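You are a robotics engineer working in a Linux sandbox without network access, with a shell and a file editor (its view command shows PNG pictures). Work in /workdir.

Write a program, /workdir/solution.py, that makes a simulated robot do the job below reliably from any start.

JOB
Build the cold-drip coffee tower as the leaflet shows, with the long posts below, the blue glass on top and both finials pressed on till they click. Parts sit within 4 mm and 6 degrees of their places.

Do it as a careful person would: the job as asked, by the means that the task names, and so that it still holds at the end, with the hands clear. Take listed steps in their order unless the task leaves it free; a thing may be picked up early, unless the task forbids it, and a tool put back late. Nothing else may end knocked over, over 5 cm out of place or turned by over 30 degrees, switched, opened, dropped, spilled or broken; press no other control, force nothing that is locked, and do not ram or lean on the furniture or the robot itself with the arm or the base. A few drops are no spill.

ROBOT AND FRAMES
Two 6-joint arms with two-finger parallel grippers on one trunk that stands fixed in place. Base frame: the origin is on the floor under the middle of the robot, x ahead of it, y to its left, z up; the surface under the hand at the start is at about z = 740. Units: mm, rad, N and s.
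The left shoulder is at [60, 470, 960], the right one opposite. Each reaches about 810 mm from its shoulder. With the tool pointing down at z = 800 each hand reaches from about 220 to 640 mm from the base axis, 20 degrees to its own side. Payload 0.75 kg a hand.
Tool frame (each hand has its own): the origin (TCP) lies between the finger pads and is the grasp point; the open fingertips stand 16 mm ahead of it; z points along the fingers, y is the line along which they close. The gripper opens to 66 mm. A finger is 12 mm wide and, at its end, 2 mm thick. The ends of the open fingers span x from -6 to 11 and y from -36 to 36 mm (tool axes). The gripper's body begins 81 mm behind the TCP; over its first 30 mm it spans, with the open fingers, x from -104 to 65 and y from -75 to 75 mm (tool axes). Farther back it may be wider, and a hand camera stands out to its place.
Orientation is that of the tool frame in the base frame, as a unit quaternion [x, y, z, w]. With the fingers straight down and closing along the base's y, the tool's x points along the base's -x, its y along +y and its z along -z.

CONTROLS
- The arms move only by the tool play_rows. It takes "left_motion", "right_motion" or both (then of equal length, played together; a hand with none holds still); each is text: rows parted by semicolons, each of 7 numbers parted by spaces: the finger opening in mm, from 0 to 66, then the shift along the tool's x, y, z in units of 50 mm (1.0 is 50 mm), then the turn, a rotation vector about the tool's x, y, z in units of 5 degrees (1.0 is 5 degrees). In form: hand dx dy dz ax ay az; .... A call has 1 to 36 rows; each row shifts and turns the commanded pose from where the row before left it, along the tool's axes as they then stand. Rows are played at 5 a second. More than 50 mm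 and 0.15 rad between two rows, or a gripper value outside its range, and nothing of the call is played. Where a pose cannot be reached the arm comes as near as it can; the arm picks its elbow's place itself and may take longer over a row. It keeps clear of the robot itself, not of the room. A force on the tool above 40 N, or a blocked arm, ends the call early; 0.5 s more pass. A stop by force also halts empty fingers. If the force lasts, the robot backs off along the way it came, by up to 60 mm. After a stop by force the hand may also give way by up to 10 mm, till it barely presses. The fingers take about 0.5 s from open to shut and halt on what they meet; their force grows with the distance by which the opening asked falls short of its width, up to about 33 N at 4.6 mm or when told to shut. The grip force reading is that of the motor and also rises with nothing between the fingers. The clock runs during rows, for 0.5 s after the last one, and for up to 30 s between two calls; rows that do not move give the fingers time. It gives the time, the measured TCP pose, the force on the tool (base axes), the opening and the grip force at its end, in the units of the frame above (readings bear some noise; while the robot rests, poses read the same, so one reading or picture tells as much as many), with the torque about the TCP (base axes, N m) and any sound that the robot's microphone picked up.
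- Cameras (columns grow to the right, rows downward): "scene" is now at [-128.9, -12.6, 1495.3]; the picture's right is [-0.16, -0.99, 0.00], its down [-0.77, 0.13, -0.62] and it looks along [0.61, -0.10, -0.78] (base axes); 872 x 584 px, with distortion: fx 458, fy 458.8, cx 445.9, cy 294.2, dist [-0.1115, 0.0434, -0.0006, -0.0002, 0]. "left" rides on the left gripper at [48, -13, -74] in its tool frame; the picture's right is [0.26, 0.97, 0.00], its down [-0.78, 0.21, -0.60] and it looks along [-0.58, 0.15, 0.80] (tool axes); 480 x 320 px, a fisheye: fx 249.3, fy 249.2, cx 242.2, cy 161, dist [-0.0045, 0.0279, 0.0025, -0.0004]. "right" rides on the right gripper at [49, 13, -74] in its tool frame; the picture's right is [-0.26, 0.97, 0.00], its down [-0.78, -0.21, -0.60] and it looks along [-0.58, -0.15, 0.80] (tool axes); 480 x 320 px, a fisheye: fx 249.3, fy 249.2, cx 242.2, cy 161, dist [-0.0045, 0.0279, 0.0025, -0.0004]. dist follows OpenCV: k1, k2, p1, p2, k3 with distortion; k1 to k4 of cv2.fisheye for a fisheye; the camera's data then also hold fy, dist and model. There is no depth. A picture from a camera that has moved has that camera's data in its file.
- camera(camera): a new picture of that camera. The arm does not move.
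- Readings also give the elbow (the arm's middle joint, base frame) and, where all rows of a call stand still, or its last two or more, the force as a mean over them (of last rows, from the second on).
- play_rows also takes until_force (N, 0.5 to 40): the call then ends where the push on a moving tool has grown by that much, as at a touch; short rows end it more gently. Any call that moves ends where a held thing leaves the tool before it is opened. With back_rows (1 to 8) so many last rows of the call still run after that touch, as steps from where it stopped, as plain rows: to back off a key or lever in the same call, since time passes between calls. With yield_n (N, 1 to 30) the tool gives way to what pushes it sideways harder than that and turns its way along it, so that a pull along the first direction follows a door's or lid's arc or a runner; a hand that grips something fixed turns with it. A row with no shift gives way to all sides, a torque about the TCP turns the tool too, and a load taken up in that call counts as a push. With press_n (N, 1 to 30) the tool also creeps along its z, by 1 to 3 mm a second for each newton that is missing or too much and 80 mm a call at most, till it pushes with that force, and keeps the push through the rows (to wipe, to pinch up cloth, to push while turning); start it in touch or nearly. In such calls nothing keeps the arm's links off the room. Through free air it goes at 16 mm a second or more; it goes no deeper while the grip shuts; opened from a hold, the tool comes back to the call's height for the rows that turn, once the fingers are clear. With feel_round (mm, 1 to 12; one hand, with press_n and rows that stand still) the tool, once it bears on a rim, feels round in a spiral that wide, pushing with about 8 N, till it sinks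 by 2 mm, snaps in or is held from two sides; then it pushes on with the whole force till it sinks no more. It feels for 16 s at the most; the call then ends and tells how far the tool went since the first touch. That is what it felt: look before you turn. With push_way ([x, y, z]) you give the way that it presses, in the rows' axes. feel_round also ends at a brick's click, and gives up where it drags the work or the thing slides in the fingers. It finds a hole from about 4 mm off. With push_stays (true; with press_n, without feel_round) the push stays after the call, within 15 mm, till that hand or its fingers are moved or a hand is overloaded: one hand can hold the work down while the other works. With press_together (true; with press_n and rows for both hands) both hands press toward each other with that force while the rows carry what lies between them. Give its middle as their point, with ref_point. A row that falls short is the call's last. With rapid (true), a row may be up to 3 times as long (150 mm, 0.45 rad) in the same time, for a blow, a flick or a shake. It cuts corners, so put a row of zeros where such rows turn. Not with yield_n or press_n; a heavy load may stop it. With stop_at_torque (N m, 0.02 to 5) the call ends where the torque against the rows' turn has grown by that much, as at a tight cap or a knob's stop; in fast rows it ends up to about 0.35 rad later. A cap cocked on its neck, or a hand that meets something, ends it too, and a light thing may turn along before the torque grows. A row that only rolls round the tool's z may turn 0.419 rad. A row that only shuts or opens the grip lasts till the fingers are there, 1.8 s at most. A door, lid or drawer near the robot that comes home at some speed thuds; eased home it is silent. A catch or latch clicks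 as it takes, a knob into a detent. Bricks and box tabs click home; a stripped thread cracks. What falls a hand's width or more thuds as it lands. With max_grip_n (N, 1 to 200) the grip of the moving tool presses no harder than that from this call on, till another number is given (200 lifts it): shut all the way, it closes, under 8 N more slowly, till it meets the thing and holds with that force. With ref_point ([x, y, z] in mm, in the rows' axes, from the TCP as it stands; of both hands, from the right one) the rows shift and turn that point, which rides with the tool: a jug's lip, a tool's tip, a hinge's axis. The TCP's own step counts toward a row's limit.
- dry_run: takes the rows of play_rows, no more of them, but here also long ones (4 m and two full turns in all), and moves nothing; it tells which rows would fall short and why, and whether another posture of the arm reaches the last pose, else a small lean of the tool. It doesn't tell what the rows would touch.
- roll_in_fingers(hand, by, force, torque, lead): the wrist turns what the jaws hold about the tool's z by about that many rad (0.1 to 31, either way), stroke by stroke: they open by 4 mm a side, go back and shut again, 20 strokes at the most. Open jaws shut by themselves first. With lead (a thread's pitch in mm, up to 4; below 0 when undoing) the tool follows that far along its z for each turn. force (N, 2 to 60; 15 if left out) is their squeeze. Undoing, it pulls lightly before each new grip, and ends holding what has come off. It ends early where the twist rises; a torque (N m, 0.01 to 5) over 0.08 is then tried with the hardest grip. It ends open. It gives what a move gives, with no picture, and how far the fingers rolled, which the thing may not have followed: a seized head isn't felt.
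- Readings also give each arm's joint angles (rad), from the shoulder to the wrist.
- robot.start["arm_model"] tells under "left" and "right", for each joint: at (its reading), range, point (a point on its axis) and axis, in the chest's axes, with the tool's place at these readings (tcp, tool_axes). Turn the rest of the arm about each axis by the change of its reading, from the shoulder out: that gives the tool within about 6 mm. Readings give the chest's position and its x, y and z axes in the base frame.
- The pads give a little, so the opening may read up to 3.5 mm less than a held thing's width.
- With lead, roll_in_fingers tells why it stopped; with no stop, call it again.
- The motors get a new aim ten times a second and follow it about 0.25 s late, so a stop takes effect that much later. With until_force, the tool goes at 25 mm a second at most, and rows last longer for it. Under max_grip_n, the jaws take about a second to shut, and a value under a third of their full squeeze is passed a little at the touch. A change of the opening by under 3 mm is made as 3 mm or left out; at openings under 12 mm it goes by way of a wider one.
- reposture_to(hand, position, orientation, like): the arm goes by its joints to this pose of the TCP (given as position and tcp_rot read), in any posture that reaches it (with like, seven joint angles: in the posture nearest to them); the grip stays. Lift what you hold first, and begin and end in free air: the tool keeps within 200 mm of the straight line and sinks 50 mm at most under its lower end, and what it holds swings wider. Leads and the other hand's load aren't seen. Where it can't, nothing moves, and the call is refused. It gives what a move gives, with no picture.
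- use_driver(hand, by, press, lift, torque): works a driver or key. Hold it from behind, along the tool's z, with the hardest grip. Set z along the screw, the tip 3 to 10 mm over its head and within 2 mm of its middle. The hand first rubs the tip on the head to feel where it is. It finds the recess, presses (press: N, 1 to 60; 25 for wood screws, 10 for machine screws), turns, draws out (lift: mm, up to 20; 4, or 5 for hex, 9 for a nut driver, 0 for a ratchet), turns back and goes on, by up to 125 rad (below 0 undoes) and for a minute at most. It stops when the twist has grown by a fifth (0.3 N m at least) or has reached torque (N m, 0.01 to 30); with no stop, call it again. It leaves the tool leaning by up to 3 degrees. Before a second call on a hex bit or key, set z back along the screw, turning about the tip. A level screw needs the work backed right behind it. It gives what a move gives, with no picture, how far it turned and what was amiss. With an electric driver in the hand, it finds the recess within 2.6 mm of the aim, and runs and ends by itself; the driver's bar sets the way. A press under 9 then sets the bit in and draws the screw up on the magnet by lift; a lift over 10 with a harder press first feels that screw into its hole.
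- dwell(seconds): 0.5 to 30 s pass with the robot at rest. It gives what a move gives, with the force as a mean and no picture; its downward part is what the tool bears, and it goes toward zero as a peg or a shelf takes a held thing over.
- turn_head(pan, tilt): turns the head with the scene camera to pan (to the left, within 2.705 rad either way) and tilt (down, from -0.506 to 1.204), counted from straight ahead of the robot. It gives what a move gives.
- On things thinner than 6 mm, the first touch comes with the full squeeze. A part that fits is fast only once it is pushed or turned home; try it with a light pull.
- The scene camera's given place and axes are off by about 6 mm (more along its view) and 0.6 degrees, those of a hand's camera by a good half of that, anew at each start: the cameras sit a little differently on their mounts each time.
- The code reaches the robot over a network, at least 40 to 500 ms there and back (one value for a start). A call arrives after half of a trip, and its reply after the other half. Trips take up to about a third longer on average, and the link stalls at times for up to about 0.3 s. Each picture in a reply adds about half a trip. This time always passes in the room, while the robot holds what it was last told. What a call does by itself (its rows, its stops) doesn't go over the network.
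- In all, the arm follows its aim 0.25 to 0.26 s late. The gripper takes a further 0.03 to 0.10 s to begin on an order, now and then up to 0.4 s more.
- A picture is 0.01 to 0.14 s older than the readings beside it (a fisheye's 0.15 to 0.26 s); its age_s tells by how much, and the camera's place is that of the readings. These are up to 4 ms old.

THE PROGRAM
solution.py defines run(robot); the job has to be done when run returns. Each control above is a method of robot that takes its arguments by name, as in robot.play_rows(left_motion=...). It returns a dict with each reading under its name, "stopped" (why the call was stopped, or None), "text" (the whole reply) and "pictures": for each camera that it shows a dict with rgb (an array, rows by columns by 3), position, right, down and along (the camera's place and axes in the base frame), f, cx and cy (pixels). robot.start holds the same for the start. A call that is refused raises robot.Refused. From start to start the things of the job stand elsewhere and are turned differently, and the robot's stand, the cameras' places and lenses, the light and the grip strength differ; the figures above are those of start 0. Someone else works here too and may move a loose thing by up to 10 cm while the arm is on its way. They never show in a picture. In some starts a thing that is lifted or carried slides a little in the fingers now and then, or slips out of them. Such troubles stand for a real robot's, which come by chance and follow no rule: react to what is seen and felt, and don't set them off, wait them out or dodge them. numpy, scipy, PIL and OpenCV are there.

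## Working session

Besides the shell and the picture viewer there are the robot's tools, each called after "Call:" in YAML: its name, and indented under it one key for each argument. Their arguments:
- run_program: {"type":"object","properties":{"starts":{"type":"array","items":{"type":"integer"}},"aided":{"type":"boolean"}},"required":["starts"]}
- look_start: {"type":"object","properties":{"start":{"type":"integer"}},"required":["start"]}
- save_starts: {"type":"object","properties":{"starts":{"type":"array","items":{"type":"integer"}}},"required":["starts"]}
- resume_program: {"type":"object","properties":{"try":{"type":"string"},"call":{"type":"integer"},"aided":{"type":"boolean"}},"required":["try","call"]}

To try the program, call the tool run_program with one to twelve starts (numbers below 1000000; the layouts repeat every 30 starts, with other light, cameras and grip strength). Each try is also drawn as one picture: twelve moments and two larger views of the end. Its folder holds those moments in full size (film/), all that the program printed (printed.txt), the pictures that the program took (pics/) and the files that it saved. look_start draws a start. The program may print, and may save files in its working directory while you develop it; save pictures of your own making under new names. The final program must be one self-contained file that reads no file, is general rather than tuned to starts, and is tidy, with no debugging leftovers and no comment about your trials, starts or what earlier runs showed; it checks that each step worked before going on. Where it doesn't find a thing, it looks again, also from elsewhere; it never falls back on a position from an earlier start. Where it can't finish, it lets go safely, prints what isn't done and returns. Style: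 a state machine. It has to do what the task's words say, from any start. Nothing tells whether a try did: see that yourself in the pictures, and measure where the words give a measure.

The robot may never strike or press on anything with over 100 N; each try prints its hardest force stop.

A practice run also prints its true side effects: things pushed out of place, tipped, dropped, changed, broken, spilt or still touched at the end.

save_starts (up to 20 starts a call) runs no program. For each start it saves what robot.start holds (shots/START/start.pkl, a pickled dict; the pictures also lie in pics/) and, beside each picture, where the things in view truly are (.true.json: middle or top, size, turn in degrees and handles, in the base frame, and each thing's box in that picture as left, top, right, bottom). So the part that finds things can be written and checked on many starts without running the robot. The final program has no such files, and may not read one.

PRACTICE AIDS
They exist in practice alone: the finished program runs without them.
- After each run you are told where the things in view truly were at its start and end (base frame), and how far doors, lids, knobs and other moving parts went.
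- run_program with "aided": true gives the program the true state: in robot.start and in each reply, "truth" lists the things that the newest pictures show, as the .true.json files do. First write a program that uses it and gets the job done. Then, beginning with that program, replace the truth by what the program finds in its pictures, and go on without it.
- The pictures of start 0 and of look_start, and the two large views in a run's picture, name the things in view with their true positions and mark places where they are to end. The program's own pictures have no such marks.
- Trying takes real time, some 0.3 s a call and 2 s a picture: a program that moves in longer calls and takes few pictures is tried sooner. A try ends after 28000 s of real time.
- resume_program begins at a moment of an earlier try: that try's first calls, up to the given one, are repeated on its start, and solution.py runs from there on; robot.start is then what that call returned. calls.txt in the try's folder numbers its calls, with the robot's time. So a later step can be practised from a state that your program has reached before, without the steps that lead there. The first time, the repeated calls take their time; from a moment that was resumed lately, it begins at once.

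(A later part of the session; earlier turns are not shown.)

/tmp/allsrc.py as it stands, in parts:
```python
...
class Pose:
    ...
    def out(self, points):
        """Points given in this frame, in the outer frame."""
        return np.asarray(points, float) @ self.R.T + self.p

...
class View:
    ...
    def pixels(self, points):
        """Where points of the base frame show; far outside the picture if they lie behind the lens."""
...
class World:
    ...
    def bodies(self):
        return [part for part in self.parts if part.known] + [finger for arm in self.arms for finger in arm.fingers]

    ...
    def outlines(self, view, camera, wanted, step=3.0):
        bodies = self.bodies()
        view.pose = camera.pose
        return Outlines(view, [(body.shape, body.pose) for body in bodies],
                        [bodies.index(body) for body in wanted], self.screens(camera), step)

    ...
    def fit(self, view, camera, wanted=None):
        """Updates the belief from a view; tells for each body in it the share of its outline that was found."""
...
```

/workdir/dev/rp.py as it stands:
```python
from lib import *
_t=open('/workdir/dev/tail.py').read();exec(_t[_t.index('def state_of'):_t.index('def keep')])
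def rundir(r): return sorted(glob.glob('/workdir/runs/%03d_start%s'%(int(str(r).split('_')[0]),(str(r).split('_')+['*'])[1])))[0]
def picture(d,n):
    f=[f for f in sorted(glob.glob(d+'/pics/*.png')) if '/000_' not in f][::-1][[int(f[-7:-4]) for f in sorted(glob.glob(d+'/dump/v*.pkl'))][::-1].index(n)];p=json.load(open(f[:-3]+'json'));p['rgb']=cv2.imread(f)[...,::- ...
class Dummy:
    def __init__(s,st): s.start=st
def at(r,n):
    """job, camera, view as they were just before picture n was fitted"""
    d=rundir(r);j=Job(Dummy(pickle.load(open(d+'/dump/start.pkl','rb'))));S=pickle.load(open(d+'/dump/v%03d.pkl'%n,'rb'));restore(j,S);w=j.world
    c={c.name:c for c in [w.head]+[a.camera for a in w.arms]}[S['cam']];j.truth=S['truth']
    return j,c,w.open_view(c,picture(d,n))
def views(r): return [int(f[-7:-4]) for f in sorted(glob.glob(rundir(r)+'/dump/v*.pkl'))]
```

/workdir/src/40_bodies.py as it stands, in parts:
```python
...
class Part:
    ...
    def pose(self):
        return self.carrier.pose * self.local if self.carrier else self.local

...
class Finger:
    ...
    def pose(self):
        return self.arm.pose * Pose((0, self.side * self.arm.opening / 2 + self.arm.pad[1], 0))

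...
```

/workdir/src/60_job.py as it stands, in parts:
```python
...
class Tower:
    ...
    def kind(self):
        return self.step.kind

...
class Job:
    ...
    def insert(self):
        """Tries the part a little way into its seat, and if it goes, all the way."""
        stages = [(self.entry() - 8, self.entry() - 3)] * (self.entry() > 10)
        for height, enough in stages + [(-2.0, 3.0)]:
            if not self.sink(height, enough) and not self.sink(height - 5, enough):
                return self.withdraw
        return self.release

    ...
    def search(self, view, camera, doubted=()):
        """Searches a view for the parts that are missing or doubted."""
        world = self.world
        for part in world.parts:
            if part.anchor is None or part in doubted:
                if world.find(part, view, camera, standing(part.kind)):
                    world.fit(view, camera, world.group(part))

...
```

View /workdir/pics/a.png

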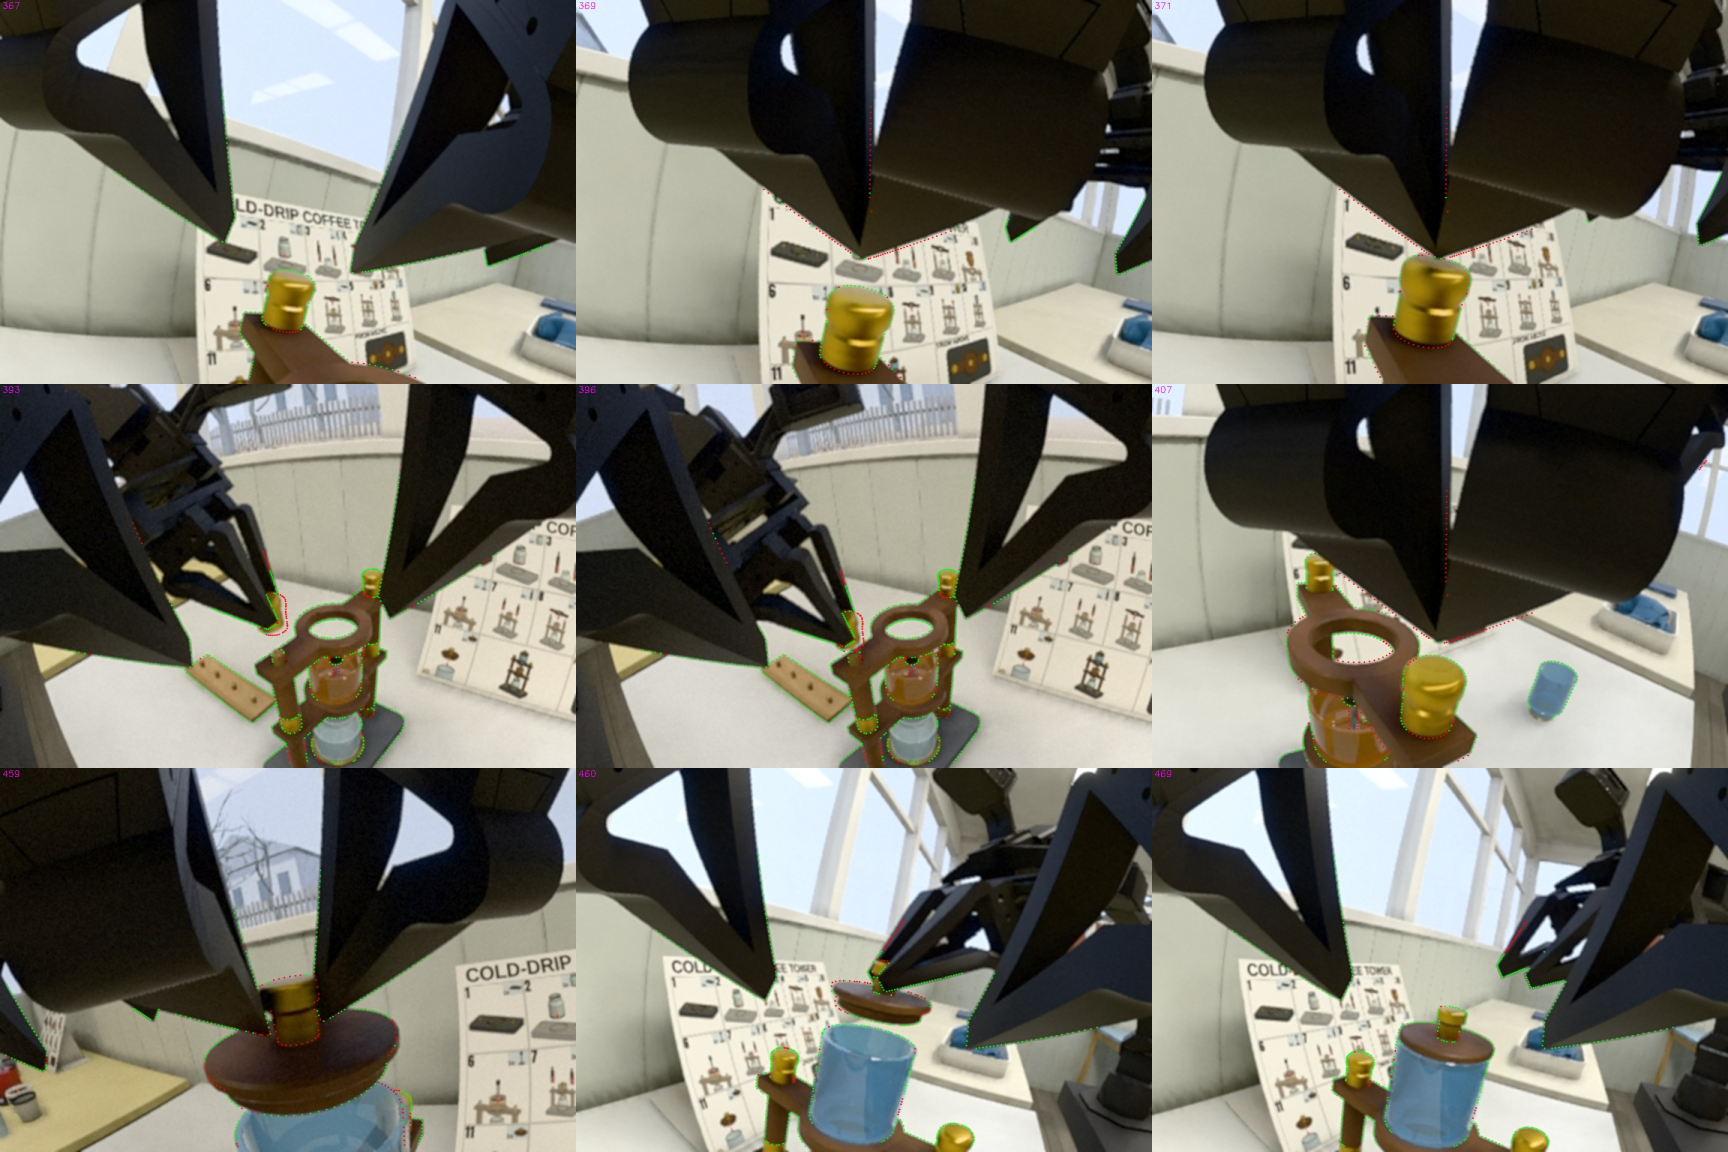

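```bash
cd /workdir && cat dev/lib.py dev/pal.py dev/diag.py dev/fake.py; cat src/28_palette.py | tail -12; head -60 dev/ba.py
```

```text
import glob,pickle,json,os,sys,time
_src=''.join(open(f).read() for f in sorted(glob.glob('/workdir/src/*.py')))
open('/tmp/allsrc.py','w').write(_src)
exec(compile(_src,'/tmp/allsrc.py','exec'))
exec(open('/workdir/dev/common.py').read())
cv2.setNumThreads(1)
def start_truth(s):
    s%=30;T=[]
    for c in('scene','left','right'):
        for t in json.load(open(f'/workdir/shots/{s}/pics/000_{c}.true.json'))['things']:
            if not any(u['name']==t['name'] and u['centre']==t['centre'] for u in T): T.append(t)
    return T
def start_of(s): return pickle.load(open(f'/workdir/shots/{s}/start.pkl','rb'))
def truth_bodies(T):
    return [(NAMES[t['name']],Pose([*t['centre'][:2],740+RACK*(t['foot_top_z'][0]>745)],about_z(np.radians(t['yaw'])))) for t in T if t['name'] in NAMES]
def truth_world(s,start=None):
    w=World(start or start_of(s))
    B=truth_bodies(start_truth(s));ps=[p for k,p in B if k=='long post'];qs=[p for k,p in B if k=='short post']
    B=[(k,p) for k,p in B if k!='board']+[('board',Pose(np.mean([p.p for p in ps+qs],0)*(1,1,0)+(0,0,740),ps[0].R))]
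    for k,p in B:
        P=[x for x in w.parts if x.kind==k and x.anchor is None]
        if P: P[0].put(p,on_table(.4,.006))
    return w
def grid(ims,cols,path='/workdir/pics/a.png'):
    ims=list(ims)
    h=max(i.shape[0] for i in ims);w=max(i.shape[1] for i in ims)
    ims=[cv2.copyMakeBorder(i,0,h-i.shape[0],0,w-i.shape[1],0) for i in ims]
    while len(ims)%cols: ims.append(ims[0]*0)
    cv2.imwrite(path,np.vstack([np.hstack(ims[i:i+cols]) for i in range(0,len(ims),cols)]))
from lib import *
from multiprocessing import Pool
def samples(w,v,c,sh,rng):
    B=w.bodies();BB=[(b.shape,b.pose) for b in B];eye=v.pose.p
    P=[b.pose.out(b.shape.skin[rng.choice(len(b.shape.skin),250)]+rng.normal(size=(250,3))) for b in B if sh.get(b,0)>.25]
    P.append(np.c_[rng.uniform(230,620,150),rng.uniform(-450,330,150),np.full(150,740.)])
    for b in B:
        if b.kind!='finger' and b.pose.p[2]<745: P.append(np.c_[b.pose.p[:2]+rng.normal(size=(25,2))*b.shape.reach*.7,np.full(25,740.)])
    P=np.vstack(P);P=P[v.shows(v.pixels(P))];P=P[~screened(eye,P,w.screens(c)*[1,1,1,1.2])]
    d=unit(P-eye);e1=unit(np.cross(d,[0,1,.1]));e2=np.cross(d,e1);k=1.5/v.focal[0]
    dep,st,ow=(a.reshape(5,-1) for a in cast_all(BB,eye,unit(np.vstack([d,d+k*e1,d-k*e1,d+k*e2,d-k*e2]))))
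    ok=(st==st[0]).all(0)&(st[0]!=UNSEEN)&np.array([o<0 or sh.get(B[o],0)>.25 for o in ow[0]],bool)
    T=eye+d*((740-eye[2])/np.minimum(d[:,2],-1e-6))[:,None]
    ok&=(st[0]!=OTHER)|((T[:,0]>200)&(T[:,0]<640)&(T[:,1]>-520)&(T[:,1]<380))
    px=np.rint(v.pixels(P[ok])).astype(int);S=np.where(st[0]==OTHER,TOP,st[0])[ok];F=colour_features(v.rgb[px[:,1],px[:,0]]/v.white)
    keep=np.concatenate([rng.permutation(np.flatnonzero(S==s))[:60] for s in range(10)]).astype(int)
    return np.c_[S,F][keep]
def job(s):
    rng=np.random.default_rng(s);out=[];st=start_of(s);w=truth_world(s,st);cams={c.name:c for c in [w.head]+[a.camera for a in w.arms]};rep=[]
    for n in('scene','left','right'):
        v=w.open_view(cams[n],st['pictures'][n]);sh=w.fit(v,cams[n]);rep+=[(b.kind,x) for b,x in sh.items()]
        if np.mean([x for b,x in sh.items() if b.kind!='finger'] or [1])>.5: out.append(samples(w,v,cams[n],sh,rng))
    if s in(0,3,8,21):
        L=pickle.load(open(f'../runs/010_start{s}/log.pkl','rb'));w=truth_world(s,L['start']);cams={c.name:c for c in [w.head]+[a.camera for a in w.arms]}
        for l in [l for l in L['log'] if l['kind']=='pic'][::4]:
            for a in w.arms: a.read(l['r']);w.belief.forget(a.slop);w.belief.loosen(a.slop,SLOP)
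            c=cams[l['c']];v=w.open_view(c,l['pic']);sh=w.fit(v,c);out.append(samples(w,v,c,sh,rng)[::2])
    return np.vstack(out),rep
def train(X):
    rng=np.random.default_rng(0);rows=[];names='TOP IRON BRASS WALNUT BEECH AMBER BLUE CLEAR BLACK STEEL'.split()
    for s,K in enumerate((2,2,3,2,2,3,2,2,2,2)):
        F=X[X[:,0]==s,1:];best=None
        for tr in range(4):
            m=F[rng.choice(len(F),K)];C=np.array([np.cov(F.T)]*K);pi=np.ones(K)/K
            for it in range(40):
                d=np.array([(((F-m[k])@np.linalg.inv(C[k]))*(F-m[k])).sum(1) for k in range(K)])
                L=pi[:,None]*.0695/np.sqrt(np.linalg.det(C))[:,None]*(1+d/8)**-5.5;tot=L.sum(0)+.02;r=L/tot;u=r*11/(8+d)
                pi=r.sum(1)/r.sum();m=u@F/u.sum(1)[:,None];C=np.array([((F-m[k]).T*u[k])@(F-m[k])/r[k].sum()+np.diag([.03,.008,.008])**2 for k in range(K)])
            if best is None or np.log(tot).sum()>best[0]: best=(np.log(tot).sum(),pi,m,C)
        for p,mm,c in zip(*best[1:]):
            Lc=np.linalg.cholesky(c*1.15);rows.append('    (%s, %.2f, (%s), (%s)),'%(names[s],p,', '.join('%.3f'%x for x in mm),', '.join('%.3f'%x for x in Lc[np.tril_indices(3)])))
    open('../src/28_palette.py','w').write('\n# Colour clusters of each stuff: share, mean and the lower triangle of the covariance\'s root.\nPALETTE = (\n'+'\n'.join(rows)+'\n)\n')
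if __name__=='__main__':
    R=Pool(2).map(job,range(30),1);X=np.vstack([r[0] for r in R]);np.save('pal0.npy',X);print(np.bincount(X[:,0].astype(int)))
    rep=sum((r[1] for r in R),[])
    for k in sorted({k for k,_ in rep}): print(k,np.percentile([x for kk,x in rep if kk==k],[3,10,25,50]))
    train(np.vstack([np.load(f) for f in glob.glob('pal*.npy')]))
from fake import *
def why(room,q,op,loaded=False):
    balls=room.arm.balls(q,op);links,hand=9,9+len(HAND_BALLS);c,r=balls[:,:3],balls[:,3];x,y,z=c.T
    G={'thing':np.r_[room.things.query(c[:hand])[0]-8,room.untouched.query(c[hand:])[0]-2]}
    G['ground']=np.r_[[999]*3,(z-room.floor-6*(np.arange(len(z))<hand))[3:]]
    G['deck']=np.hypot(np.maximum(x-DECK_FRONT,0),np.maximum(z-DECK_TOP,0))-10
    G['col']=np.r_[[999]*links,(np.hypot(np.hypot(x-60,np.abs(y)-470),np.maximum(z-950,0))-85)[links:]]
    G['self']=np.r_[[999]*links,(np.linalg.norm(c[links:,None]-balls[:3,:3],axis=2)-balls[:3,3]).min(1)-15]
    if len(room.other): G['other']=(np.linalg.norm(c[:,None]-room.other[:,:3],axis=2)-room.other[:,3]).min(1)-15
    k=min(G,key=lambda k:(G[k]-r).min());return '%s#%d:%.0f'%(k,(G[k]-r).argmin(),(G[k]-r).min())+(' L%.0f'%room.clearance(q,op,True) if loaded else '')
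class D(Blind):
    def go(s,arm,goal,opening):
        r=super().go(arm,goal,opening)
        if not r:
            room=Room(s.world,arm,s.part if arm is s.arm else None);op=arm.opening if arm.held else max(opening,arm.opening)
            print('  go fails',arm.name,s.part and s.part.kind,bool(arm.held),arm.q,arm.pose.p,why(room,arm.q,op,1),'->',goal,arm.tool(goal).p,why(room,goal,op,1))
        return r
    def choose(s):
        try: return super().choose()
        except Trouble:
            for p in s.loose():
                if p.kind!=s.tower.kind: continue
                for arm in s.world.arms:
                    room=s.planner.room(arm,p);o=[]
                    for h in holds_of(p.kind):
                        best=None
                        for sp in spins_of(p.kind):
                            Q=[arm.joints(h.beside(p.pose*sp*h.tool,*of)) for of in((0,0),(55,0),(0,lift_of(p)))]
                            if any(q is None for q in Q):continue
                            g=min((room.clearance(q,h.opening),why(room,q,h.opening)+' q3 %.1f q4 %.2f'%(q[3],q[4])) for q in Q)
                            if not best or g[0]>best[0]:best=g
                        if best:o.append('%d %s'%(round(np.degrees(np.arccos(-h.tool.R[2,2]))),best[1]))
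                    print('  ',p.kind,p.pose.p,arm.name,o, 'set',[[bool(s.planner.setting(room,p,h,s.tower.seat(sd),15))*1 for h in holds_of(p.kind)] for sd in s.tower.open_sides()])
            raise
for n in map(int,sys.argv[1:]):
    print(n);j=D(Fake(start_of(n)),n);j.run()
"""Runs the state machine against a faultless kinematic robot, with the eyes stubbed."""
from lib import *
from multiprocessing import Pool
class Fake:
    class Refused(Exception): pass
    def __init__(s,start):
        s.start=start;s.r=dict(start);s.w=World(start);s.cmd={a.name:a.read_pose for a in s.w.arms};s.rows=0;s.calls=0;s.pics=0
    def turn_head(s,**k): pass
    def play_rows(s,**k):
        for a in s.w.arms:
            m=k.get(a.name+'_motion')
            if not m: continue
            for row in m.split(';'):
                v=np.array(row.split(),float);assert length(v[1:4])<=1.001 and length(v[4:])*5*DEGREE<.151
                s.cmd[a.name]=s.cmd[a.name]*Pose(v[1:4]*50,turn(v[4:]*5*DEGREE));s.rows+=1
                q=a.joints(s.cmd[a.name],a.q)
                if q is None: s.job.notes.append('IKFAIL');continue
                if np.abs(q-a.q).max()>.45: s.job.notes.append('JUMP%.1f'%np.abs(q-a.q).max())
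                a.q=q
            p=a.tool(a.q);s.r=dict(s.r);s.calls+=1
            s.r.update({a.name+'_position':p.p,a.name+'_tcp_rot':Rotation.from_matrix(p.R).as_quat(),a.name+'_joint angles':np.insert(a.q,2,0),a.name+'_gripper_width':v[0] if v[0]>0 else s.job.hold.width,'stopped':None})
        return s.r
class Blind(Job):
    def __init__(s,robot,n):
        super().__init__(robot);robot.job=s;s.n=n;s.notes=[]
        for v in s.servos.values(): v.lag.belief.mean*=0;v.lag.belief.cov*=0;v.lag.load=lambda k:0
        w=s.world;w.fit=lambda *a,**k:{p:1 for p in w.parts};w.map_table=lambda v:s.map()
    def snap(s,c): s.robot.pics+=1
    def search(s,*a):
        w=s.world
        if w.base.known: return
        for p,t in zip(w.parts,truth_world(s.n).parts):
            if t.carrier is None: p.put(t.pose,on_table(0))
    def map(s):
        w=s.world;t=truth_world(s.n);v=t.open_view(t.head,start_of(s.n)['pictures']['scene']);t.fit(v,t.head);t.map_table(v)
        w.bare_table=t.bare_table;w.floor=TABLE;w.backdrop=t.backdrop
        for t in start_truth(s.n):
            if 'leaf' in t['name']:
                P=Pose([*t['centre'][:2],740],about_z(np.radians(t['yaw']+90)))
                w.backdrop=P.out([(-100+.4*z,y,z) for z in range(0,280,12) for y in range(-210,211,10)])
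    def approach(s):
        r=super().approach();h=s.hold
        s.notes.append('%s:%s%d%s'%(s.part.kind[:3],s.arm.name[0].upper(),round(np.degrees(np.arccos(-h.tool.R[2,2]))),'~'*(s.stop is not None)+'r'*(h.width==11.8)));return r
    def post(s,o,b):
        r=super().post(o,b)
        d=length(o.camera.pose.p-s.goal().p)
        if not r or d>330: s.notes.append('(obs %s %.0f)'%(r,d))
        return r
def job(n):
    t0=time.time();r=Fake(start_of(n));j=Blind(r,n)
    import io,contextlib
    with contextlib.redirect_stdout(io.StringIO()) as o: j.run()
    return '%d t%.0f sim%.0f pics%d %s %s'%(n,time.time()-t0,r.rows*.2+r.calls*.8,r.pics,' '.join(j.notes),o.getvalue().replace('the tower is built','').strip())
if __name__=='__main__':
    for x in Pool(2).imap(job,list(map(int,sys.argv[1:])) or range(30),1): print(x,flush=True)
    (AMBER, 0.28, (-0.681, 0.233, 0.192), (0.195, -0.066, 0.037, -0.071, 0.041, 0.036)),
    (AMBER, 0.51, (-1.013, 0.388, 0.506), (0.115, -0.029, 0.035, -0.081, 0.055, 0.092)),
    (AMBER, 0.20, (-1.262, 0.447, 1.369), (0.234, -0.036, 0.046, -0.444, -0.098, 0.206)),
    (BLUE, 0.20, (-0.659, -0.246, -0.121), (0.073, 0.017, 0.062, 0.003, 0.048, 0.038)),
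    (BLUE, 0.80, (-0.563, -0.267, -0.192), (0.126, 0.050, 0.056, 0.027, 0.018, 0.024)),
    (CLEAR, 0.45, (-0.245, -0.104, -0.019), (0.091, 0.011, 0.020, -0.001, 0.003, 0.016)),
    (CLEAR, 0.55, (-0.319, -0.130, -0.028), (0.071, 0.002, 0.020, -0.002, 0.003, 0.019)),
    (BLACK, 0.72, (-1.730, 0.003, 0.061), (0.295, -0.008, 0.074, -0.032, 0.071, 0.072)),
    (BLACK, 0.28, (-2.390, 0.050, 0.253), (0.412, 0.005, 0.113, 0.078, 0.117, 0.157)),
    (STEEL, 0.83, (-0.318, -0.019, -0.029), (0.116, 0.000, 0.014, -0.001, 0.005, 0.019)),
    (STEEL, 0.17, (-0.565, -0.022, -0.028), (0.173, 0.002, 0.016, -0.003, 0.006, 0.021)),
)
from lib import *
import lib
from multiprocessing import Pool
G0=dict(span=68,plate=22,pinr=5,pinh=16,pinc=1.5,ringo=36,ringi=32.5,ringh=4,bx=95,by=55,bz0=2,bc=14,bch=1.0,
 kx=100,ky=30,kz=10,fr=10.3,fh=18,pr=10,ten=25,tr=5,tc=1.5,L=135,S=95,
 gi=24.5,go=36.5,gh=12,gx=83,gy=14,hr=6,hx=68,
 cr=30.5,cz1=50,cr2=24,cz2=65,cr3=25,ch=76,cb=2,ar=28.5,ah=58,afr=22,af=21,br=30.5,bh=80,bfr=22,bf=21,
 dr=17.5,dh=3,sr=2.5,kr=6.5,kz0=52,kh=68,n1=10,n1z=11,n2=9.3,n3=11,n3z=17,n4z=21,n5=8.5,nh=24,
 l1=26.3,l1z=7,l2=30,l2z=12,l3=6.5,l3z=22,l4=9,l4z=28.5,lh=30)
def make(G):
    g=type('g',(),G)
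    def pin(x,z,h,st): return (x,0,[(g.pinr,z,st),(g.pinr,z+h-g.pinc,st),(g.pinr-g.pinc,z+h,st),(0,z+h,st)])
    def post(H): return ([(0,0,[(0,0,BRASS),(g.fr,0,BRASS),(g.fr,g.fh,BRASS),(g.pr,g.fh,WALNUT),(g.pr,H-g.ten,WALNUT),(g.tr,H-g.ten,BEECH),(g.tr,H-g.tc,BEECH),(g.tr-g.tc,H,BEECH),(0,H,BEECH)])],[],2)
    def glass(r,h,fr,f,st): return ([(0,0,[(0,0,BRASS),(fr-1.5,0,BRASS),(fr,1.5,BRASS),(fr,3,st),(fr,f,st),(r,f,st),(r,h,st),(r-3,h,st),(r-3,f+3,st),(0,f+3,st)])],[],2)
    P=g.plate
    return {'base':([pin(-g.span,P,g.pinh,BRASS),pin(g.span,P,g.pinh,BRASS),(0,0,[(g.ringo,P,BRASS),(g.ringo,P+g.ringh-1,BRASS),(g.ringo-1,P+g.ringh,BRASS),(g.ringi+1,P+g.ringh,BRASS),(g.ringi,P+g.ringh-1,BRASS),(g.ringi,P,BRASS)])],
                    [(slab(g.bx,g.by,g.bz0,P-g.bch,g.bc)+slab(g.bx-g.bch,g.by-g.bch,P-g.bch,P,g.bc-g.bch)[1::2],IRON)],2.5),
     'board':([pin(x,g.kz,14,BEECH) for x in PEGS],[(slab(g.kx,g.ky,0,g.kz),BEECH)],4),'long post':post(g.L),'short post':post(g.S),
     'bridge':([(0,0,[(g.gi,0,WALNUT),(g.go,0,WALNUT),(g.go,g.gh,WALNUT),(g.gi,g.gh,WALNUT),(g.gi,0,WALNUT)])]+[(x,0,[(g.hr,g.gh+.02,BLACK),(0,g.gh+.02,BLACK)]) for x in(-g.hx,g.hx)],[(slab((g.gx-31)/2,g.gy,0,g.gh,x=s*(g.gx+31)/2),WALNUT) for s in(-1,1)],2.5),
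     'carafe':([(0,0,[(0,0,CLEAR),(g.cr-g.cb,0,CLEAR),(g.cr,g.cb,CLEAR),(g.cr,g.cz1,CLEAR),(g.cr2,g.cz2,CLEAR),(g.cr3,g.ch,CLEAR),(0,g.ch,CLEAR)])],[],2.5),
     'amber glass':glass(g.ar,g.ah,g.afr,g.af,AMBER),'blue glass':glass(g.br,g.bh,g.bfr,g.bf,BLUE),
     'filter':([(0,0,[(0,0,STEEL),(g.dr,0,STEEL),(g.dr,g.dh,STEEL),(g.sr,g.dh,STEEL),(g.sr,g.kz0,BLACK),(g.kr,g.kz0,BLACK),(g.kr,g.kh-1,BLACK),(g.kr-1,g.kh,BLACK),(0,g.kh,BLACK)])],[],1.5),
     'finial':([(0,0,[(0,0,BRASS),(g.n1,0,BRASS),(g.n1,g.n1z,BRASS),(g.n2,g.n1z+1,BRASS),(g.n3,g.n3z,BRASS),(g.n3,g.n4z,BRASS),(g.n5,g.nh,BRASS),(0,g.nh,BRASS)])],[],1.5),
     'lid':([(0,0,[(0,0,WALNUT),(g.l1,0,WALNUT),(g.l1,g.l1z,WALNUT),(g.l2,g.l1z,WALNUT),(g.l2,g.l2z,WALNUT),(g.l3,g.l2z,BRASS),(g.l3,g.l3z,BRASS),(g.l4,g.l3z,BRASS),(g.l4,g.l4z,BRASS),(g.l4-1.5,g.lh,BRASS),(0,g.lh,BRASS)])],[],2)}
def raw(spec):
    b=np.array([(x,a[0],a[1],c[0],c[1]) for x,y,p in spec[0] for a,c in zip(p,p[1:])]).reshape(-1,5)
    return b,np.array([c for cs,_ in spec[1] for c in cs],float).reshape(-1,3)
def prep(G):
    M=make(G);keys=list(G);out={}
    pert=[make({**G,k:G[k]+.01}) for k in keys]
    for n,sp in M.items():
        b,v=raw(sp);db=np.array([(raw(p[n])[0]-b)/.01 for p in pert]);dv=np.array([(raw(p[n])[1]-v)/.01 for p in pert])
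        E=[];o=0
        for cs,_ in sp[1]:
            h=ConvexHull(np.array(cs,float));E+=[(o+s[i],o+s[(i+1)%3]) for s in h.simplices for i in range(3)];o+=len(cs)
        out[n]=(Shape(sp[0],sp[1],sp[2]),b,v,db,dv,np.array(E).reshape(-1,2))
    return out
def dgeom(P,X):
    _,b,v,db,dv,E=P
    r=np.hypot(X[:,None,0]-b[:,0],X[:,None,1]);A=np.stack([r-b[:,1],X[:,None,2]-b[:,2]],-1);D=b[:,3:]-b[:,1:3]
    t=np.clip((A*D).sum(-1)/np.maximum((D*D).sum(-1),1e-9),0,1);d=np.linalg.norm(A-t[...,None]*D,axis=-1);k=d.argmin(1);i=np.arange(len(X));t=t[i,k];dm=d[i,k]
    rad=unit(np.c_[X[:,0]-b[k,0],X[:,1],0*t]);e=db[:,k]
    out=e[...,:1]*[1,0,0]+(e[...,1]*(1-t)+e[...,3]*t)[...,None]*rad+(e[...,2]*(1-t)+e[...,4]*t)[...,None]*UP
    if len(E):
        A=X[:,None]-v[E[:,0]];D=v[E[:,1]]-v[E[:,0]];t=np.clip((A*D).sum(-1)/(D*D).sum(-1),0,1);d=np.linalg.norm(A-t[...,None]*D,axis=-1);k=d.argmin(1);t=t[i,k]
        o2=dv[:,E[k,0]]*(1-t)[:,None]+dv[:,E[k,1]]*t[:,None];m=d[i,k]<dm;out[:,m]=o2[:,m]
    return out
def one(args):
    a,objs,G,reach=args
    global _P,_G
    if globals().get('_G')!=G: _P=prep(G);_G=G
    v=View(a['pic']);v.pose=Pose(*a['pose']);v.balance(np.array([230,225,210.]));h=a['h']
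    B=[(_P[k][0],Pose(*p)) for k,p in objs]; n=len(B)
    if h!='scene': B+=finger_bodies(v.pose*v.given.inverse()*rpose(a['r'],h),a['w'])
    o=Outlines(v,B,range(n));r,q=o.search(v,reach);g=o.gradient(v)
    J=np.zeros((len(r),6+3*n+len(G)+1));J[:,:6]=-np.c_[g,np.cross(o.world-v.pose.p,g)]
    for i in np.unique(o.owner):
        m=o.owner==i;p=B[i][1]
        J[m,6+3*i:9+3*i]=np.c_[g[m,:2],np.cross(o.world[m]-p.p,g[m])[:,2]]
        J[m,6+3*n:-1]=(dgeom(_P[objs[i][0]],o.local[m])*(g[m]@p.R)).sum(-1).T
```

```bash
cd /workdir && cat > crop.py <<'EOF'
import sys;sys.path.insert(0,'/workdir/dev')
from rp import *
# crop.py run kind n1 n2 ... : magnified crops round a part after the fit, raw beside overlay
def crop(w,v,c,p,S=420,raw=False):
    px=v.pixels(p.pose.out(p.shape.points));lo,hi=px.min(0),px.max(0);m=(lo+hi)/2;h=max(hi-lo)/2+8;sc=S/(2*h)
    A=np.array([[sc,0,S/2-sc*m[0]],[0,sc,S/2-sc*m[1]]]);im=cv2.warpAffine(np.clip(255*(v.rgb[...,::-1]/255)**.65,0,255).astype(np.uint8),A,(S,S),flags=cv2.INTER_CUBIC)
    if not raw:
        o=w.outlines(v,c,[b for b in w.bodies() if b is p or b.kind=='finger'],2.0);res,q=o.search(v,2)
        for i,x in enumerate(o.pixels): cv2.circle(im,tuple(np.rint((A@[*x,1])*4).astype(int)),5,(0,255,0) if abs(res[i])<1.1 and q[i]>.2 else (255,0,255) if q[i]>.2 else (0,0,255),-1,cv2.LINE_AA,2)
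    return im if c.name=='scene' else im[::-1,::-1].copy()
if __name__=='__main__':
    ims=[]
    for a in sys.argv[2:]:
        r,n=a.split(':');j,c,v=at(r,int(n));w=j.world;sh=w.fit(v,c)
        p=j.part if j.part and j.part.kind.startswith(sys.argv[1]) else max([p for p in w.parts if p.kind.startswith(sys.argv[1])],key=lambda p:sh.get(p,-1))
        im=np.vstack([crop(w,v,c,p,raw=True),crop(w,v,c,p)]);cv2.putText(im,'%s %d'%(a,100*sh.get(p,-.01)),(3,14),0,.5,(255,0,255),1);ims.append(im)
    cv2.imwrite('/workdir/pics/a.png',np.hstack(ims))
EOF
export OMP_NUM_THREADS=1; python3 crop.py lid 20:452 20:462 20:463 20:470
```

```text
(no output)
```

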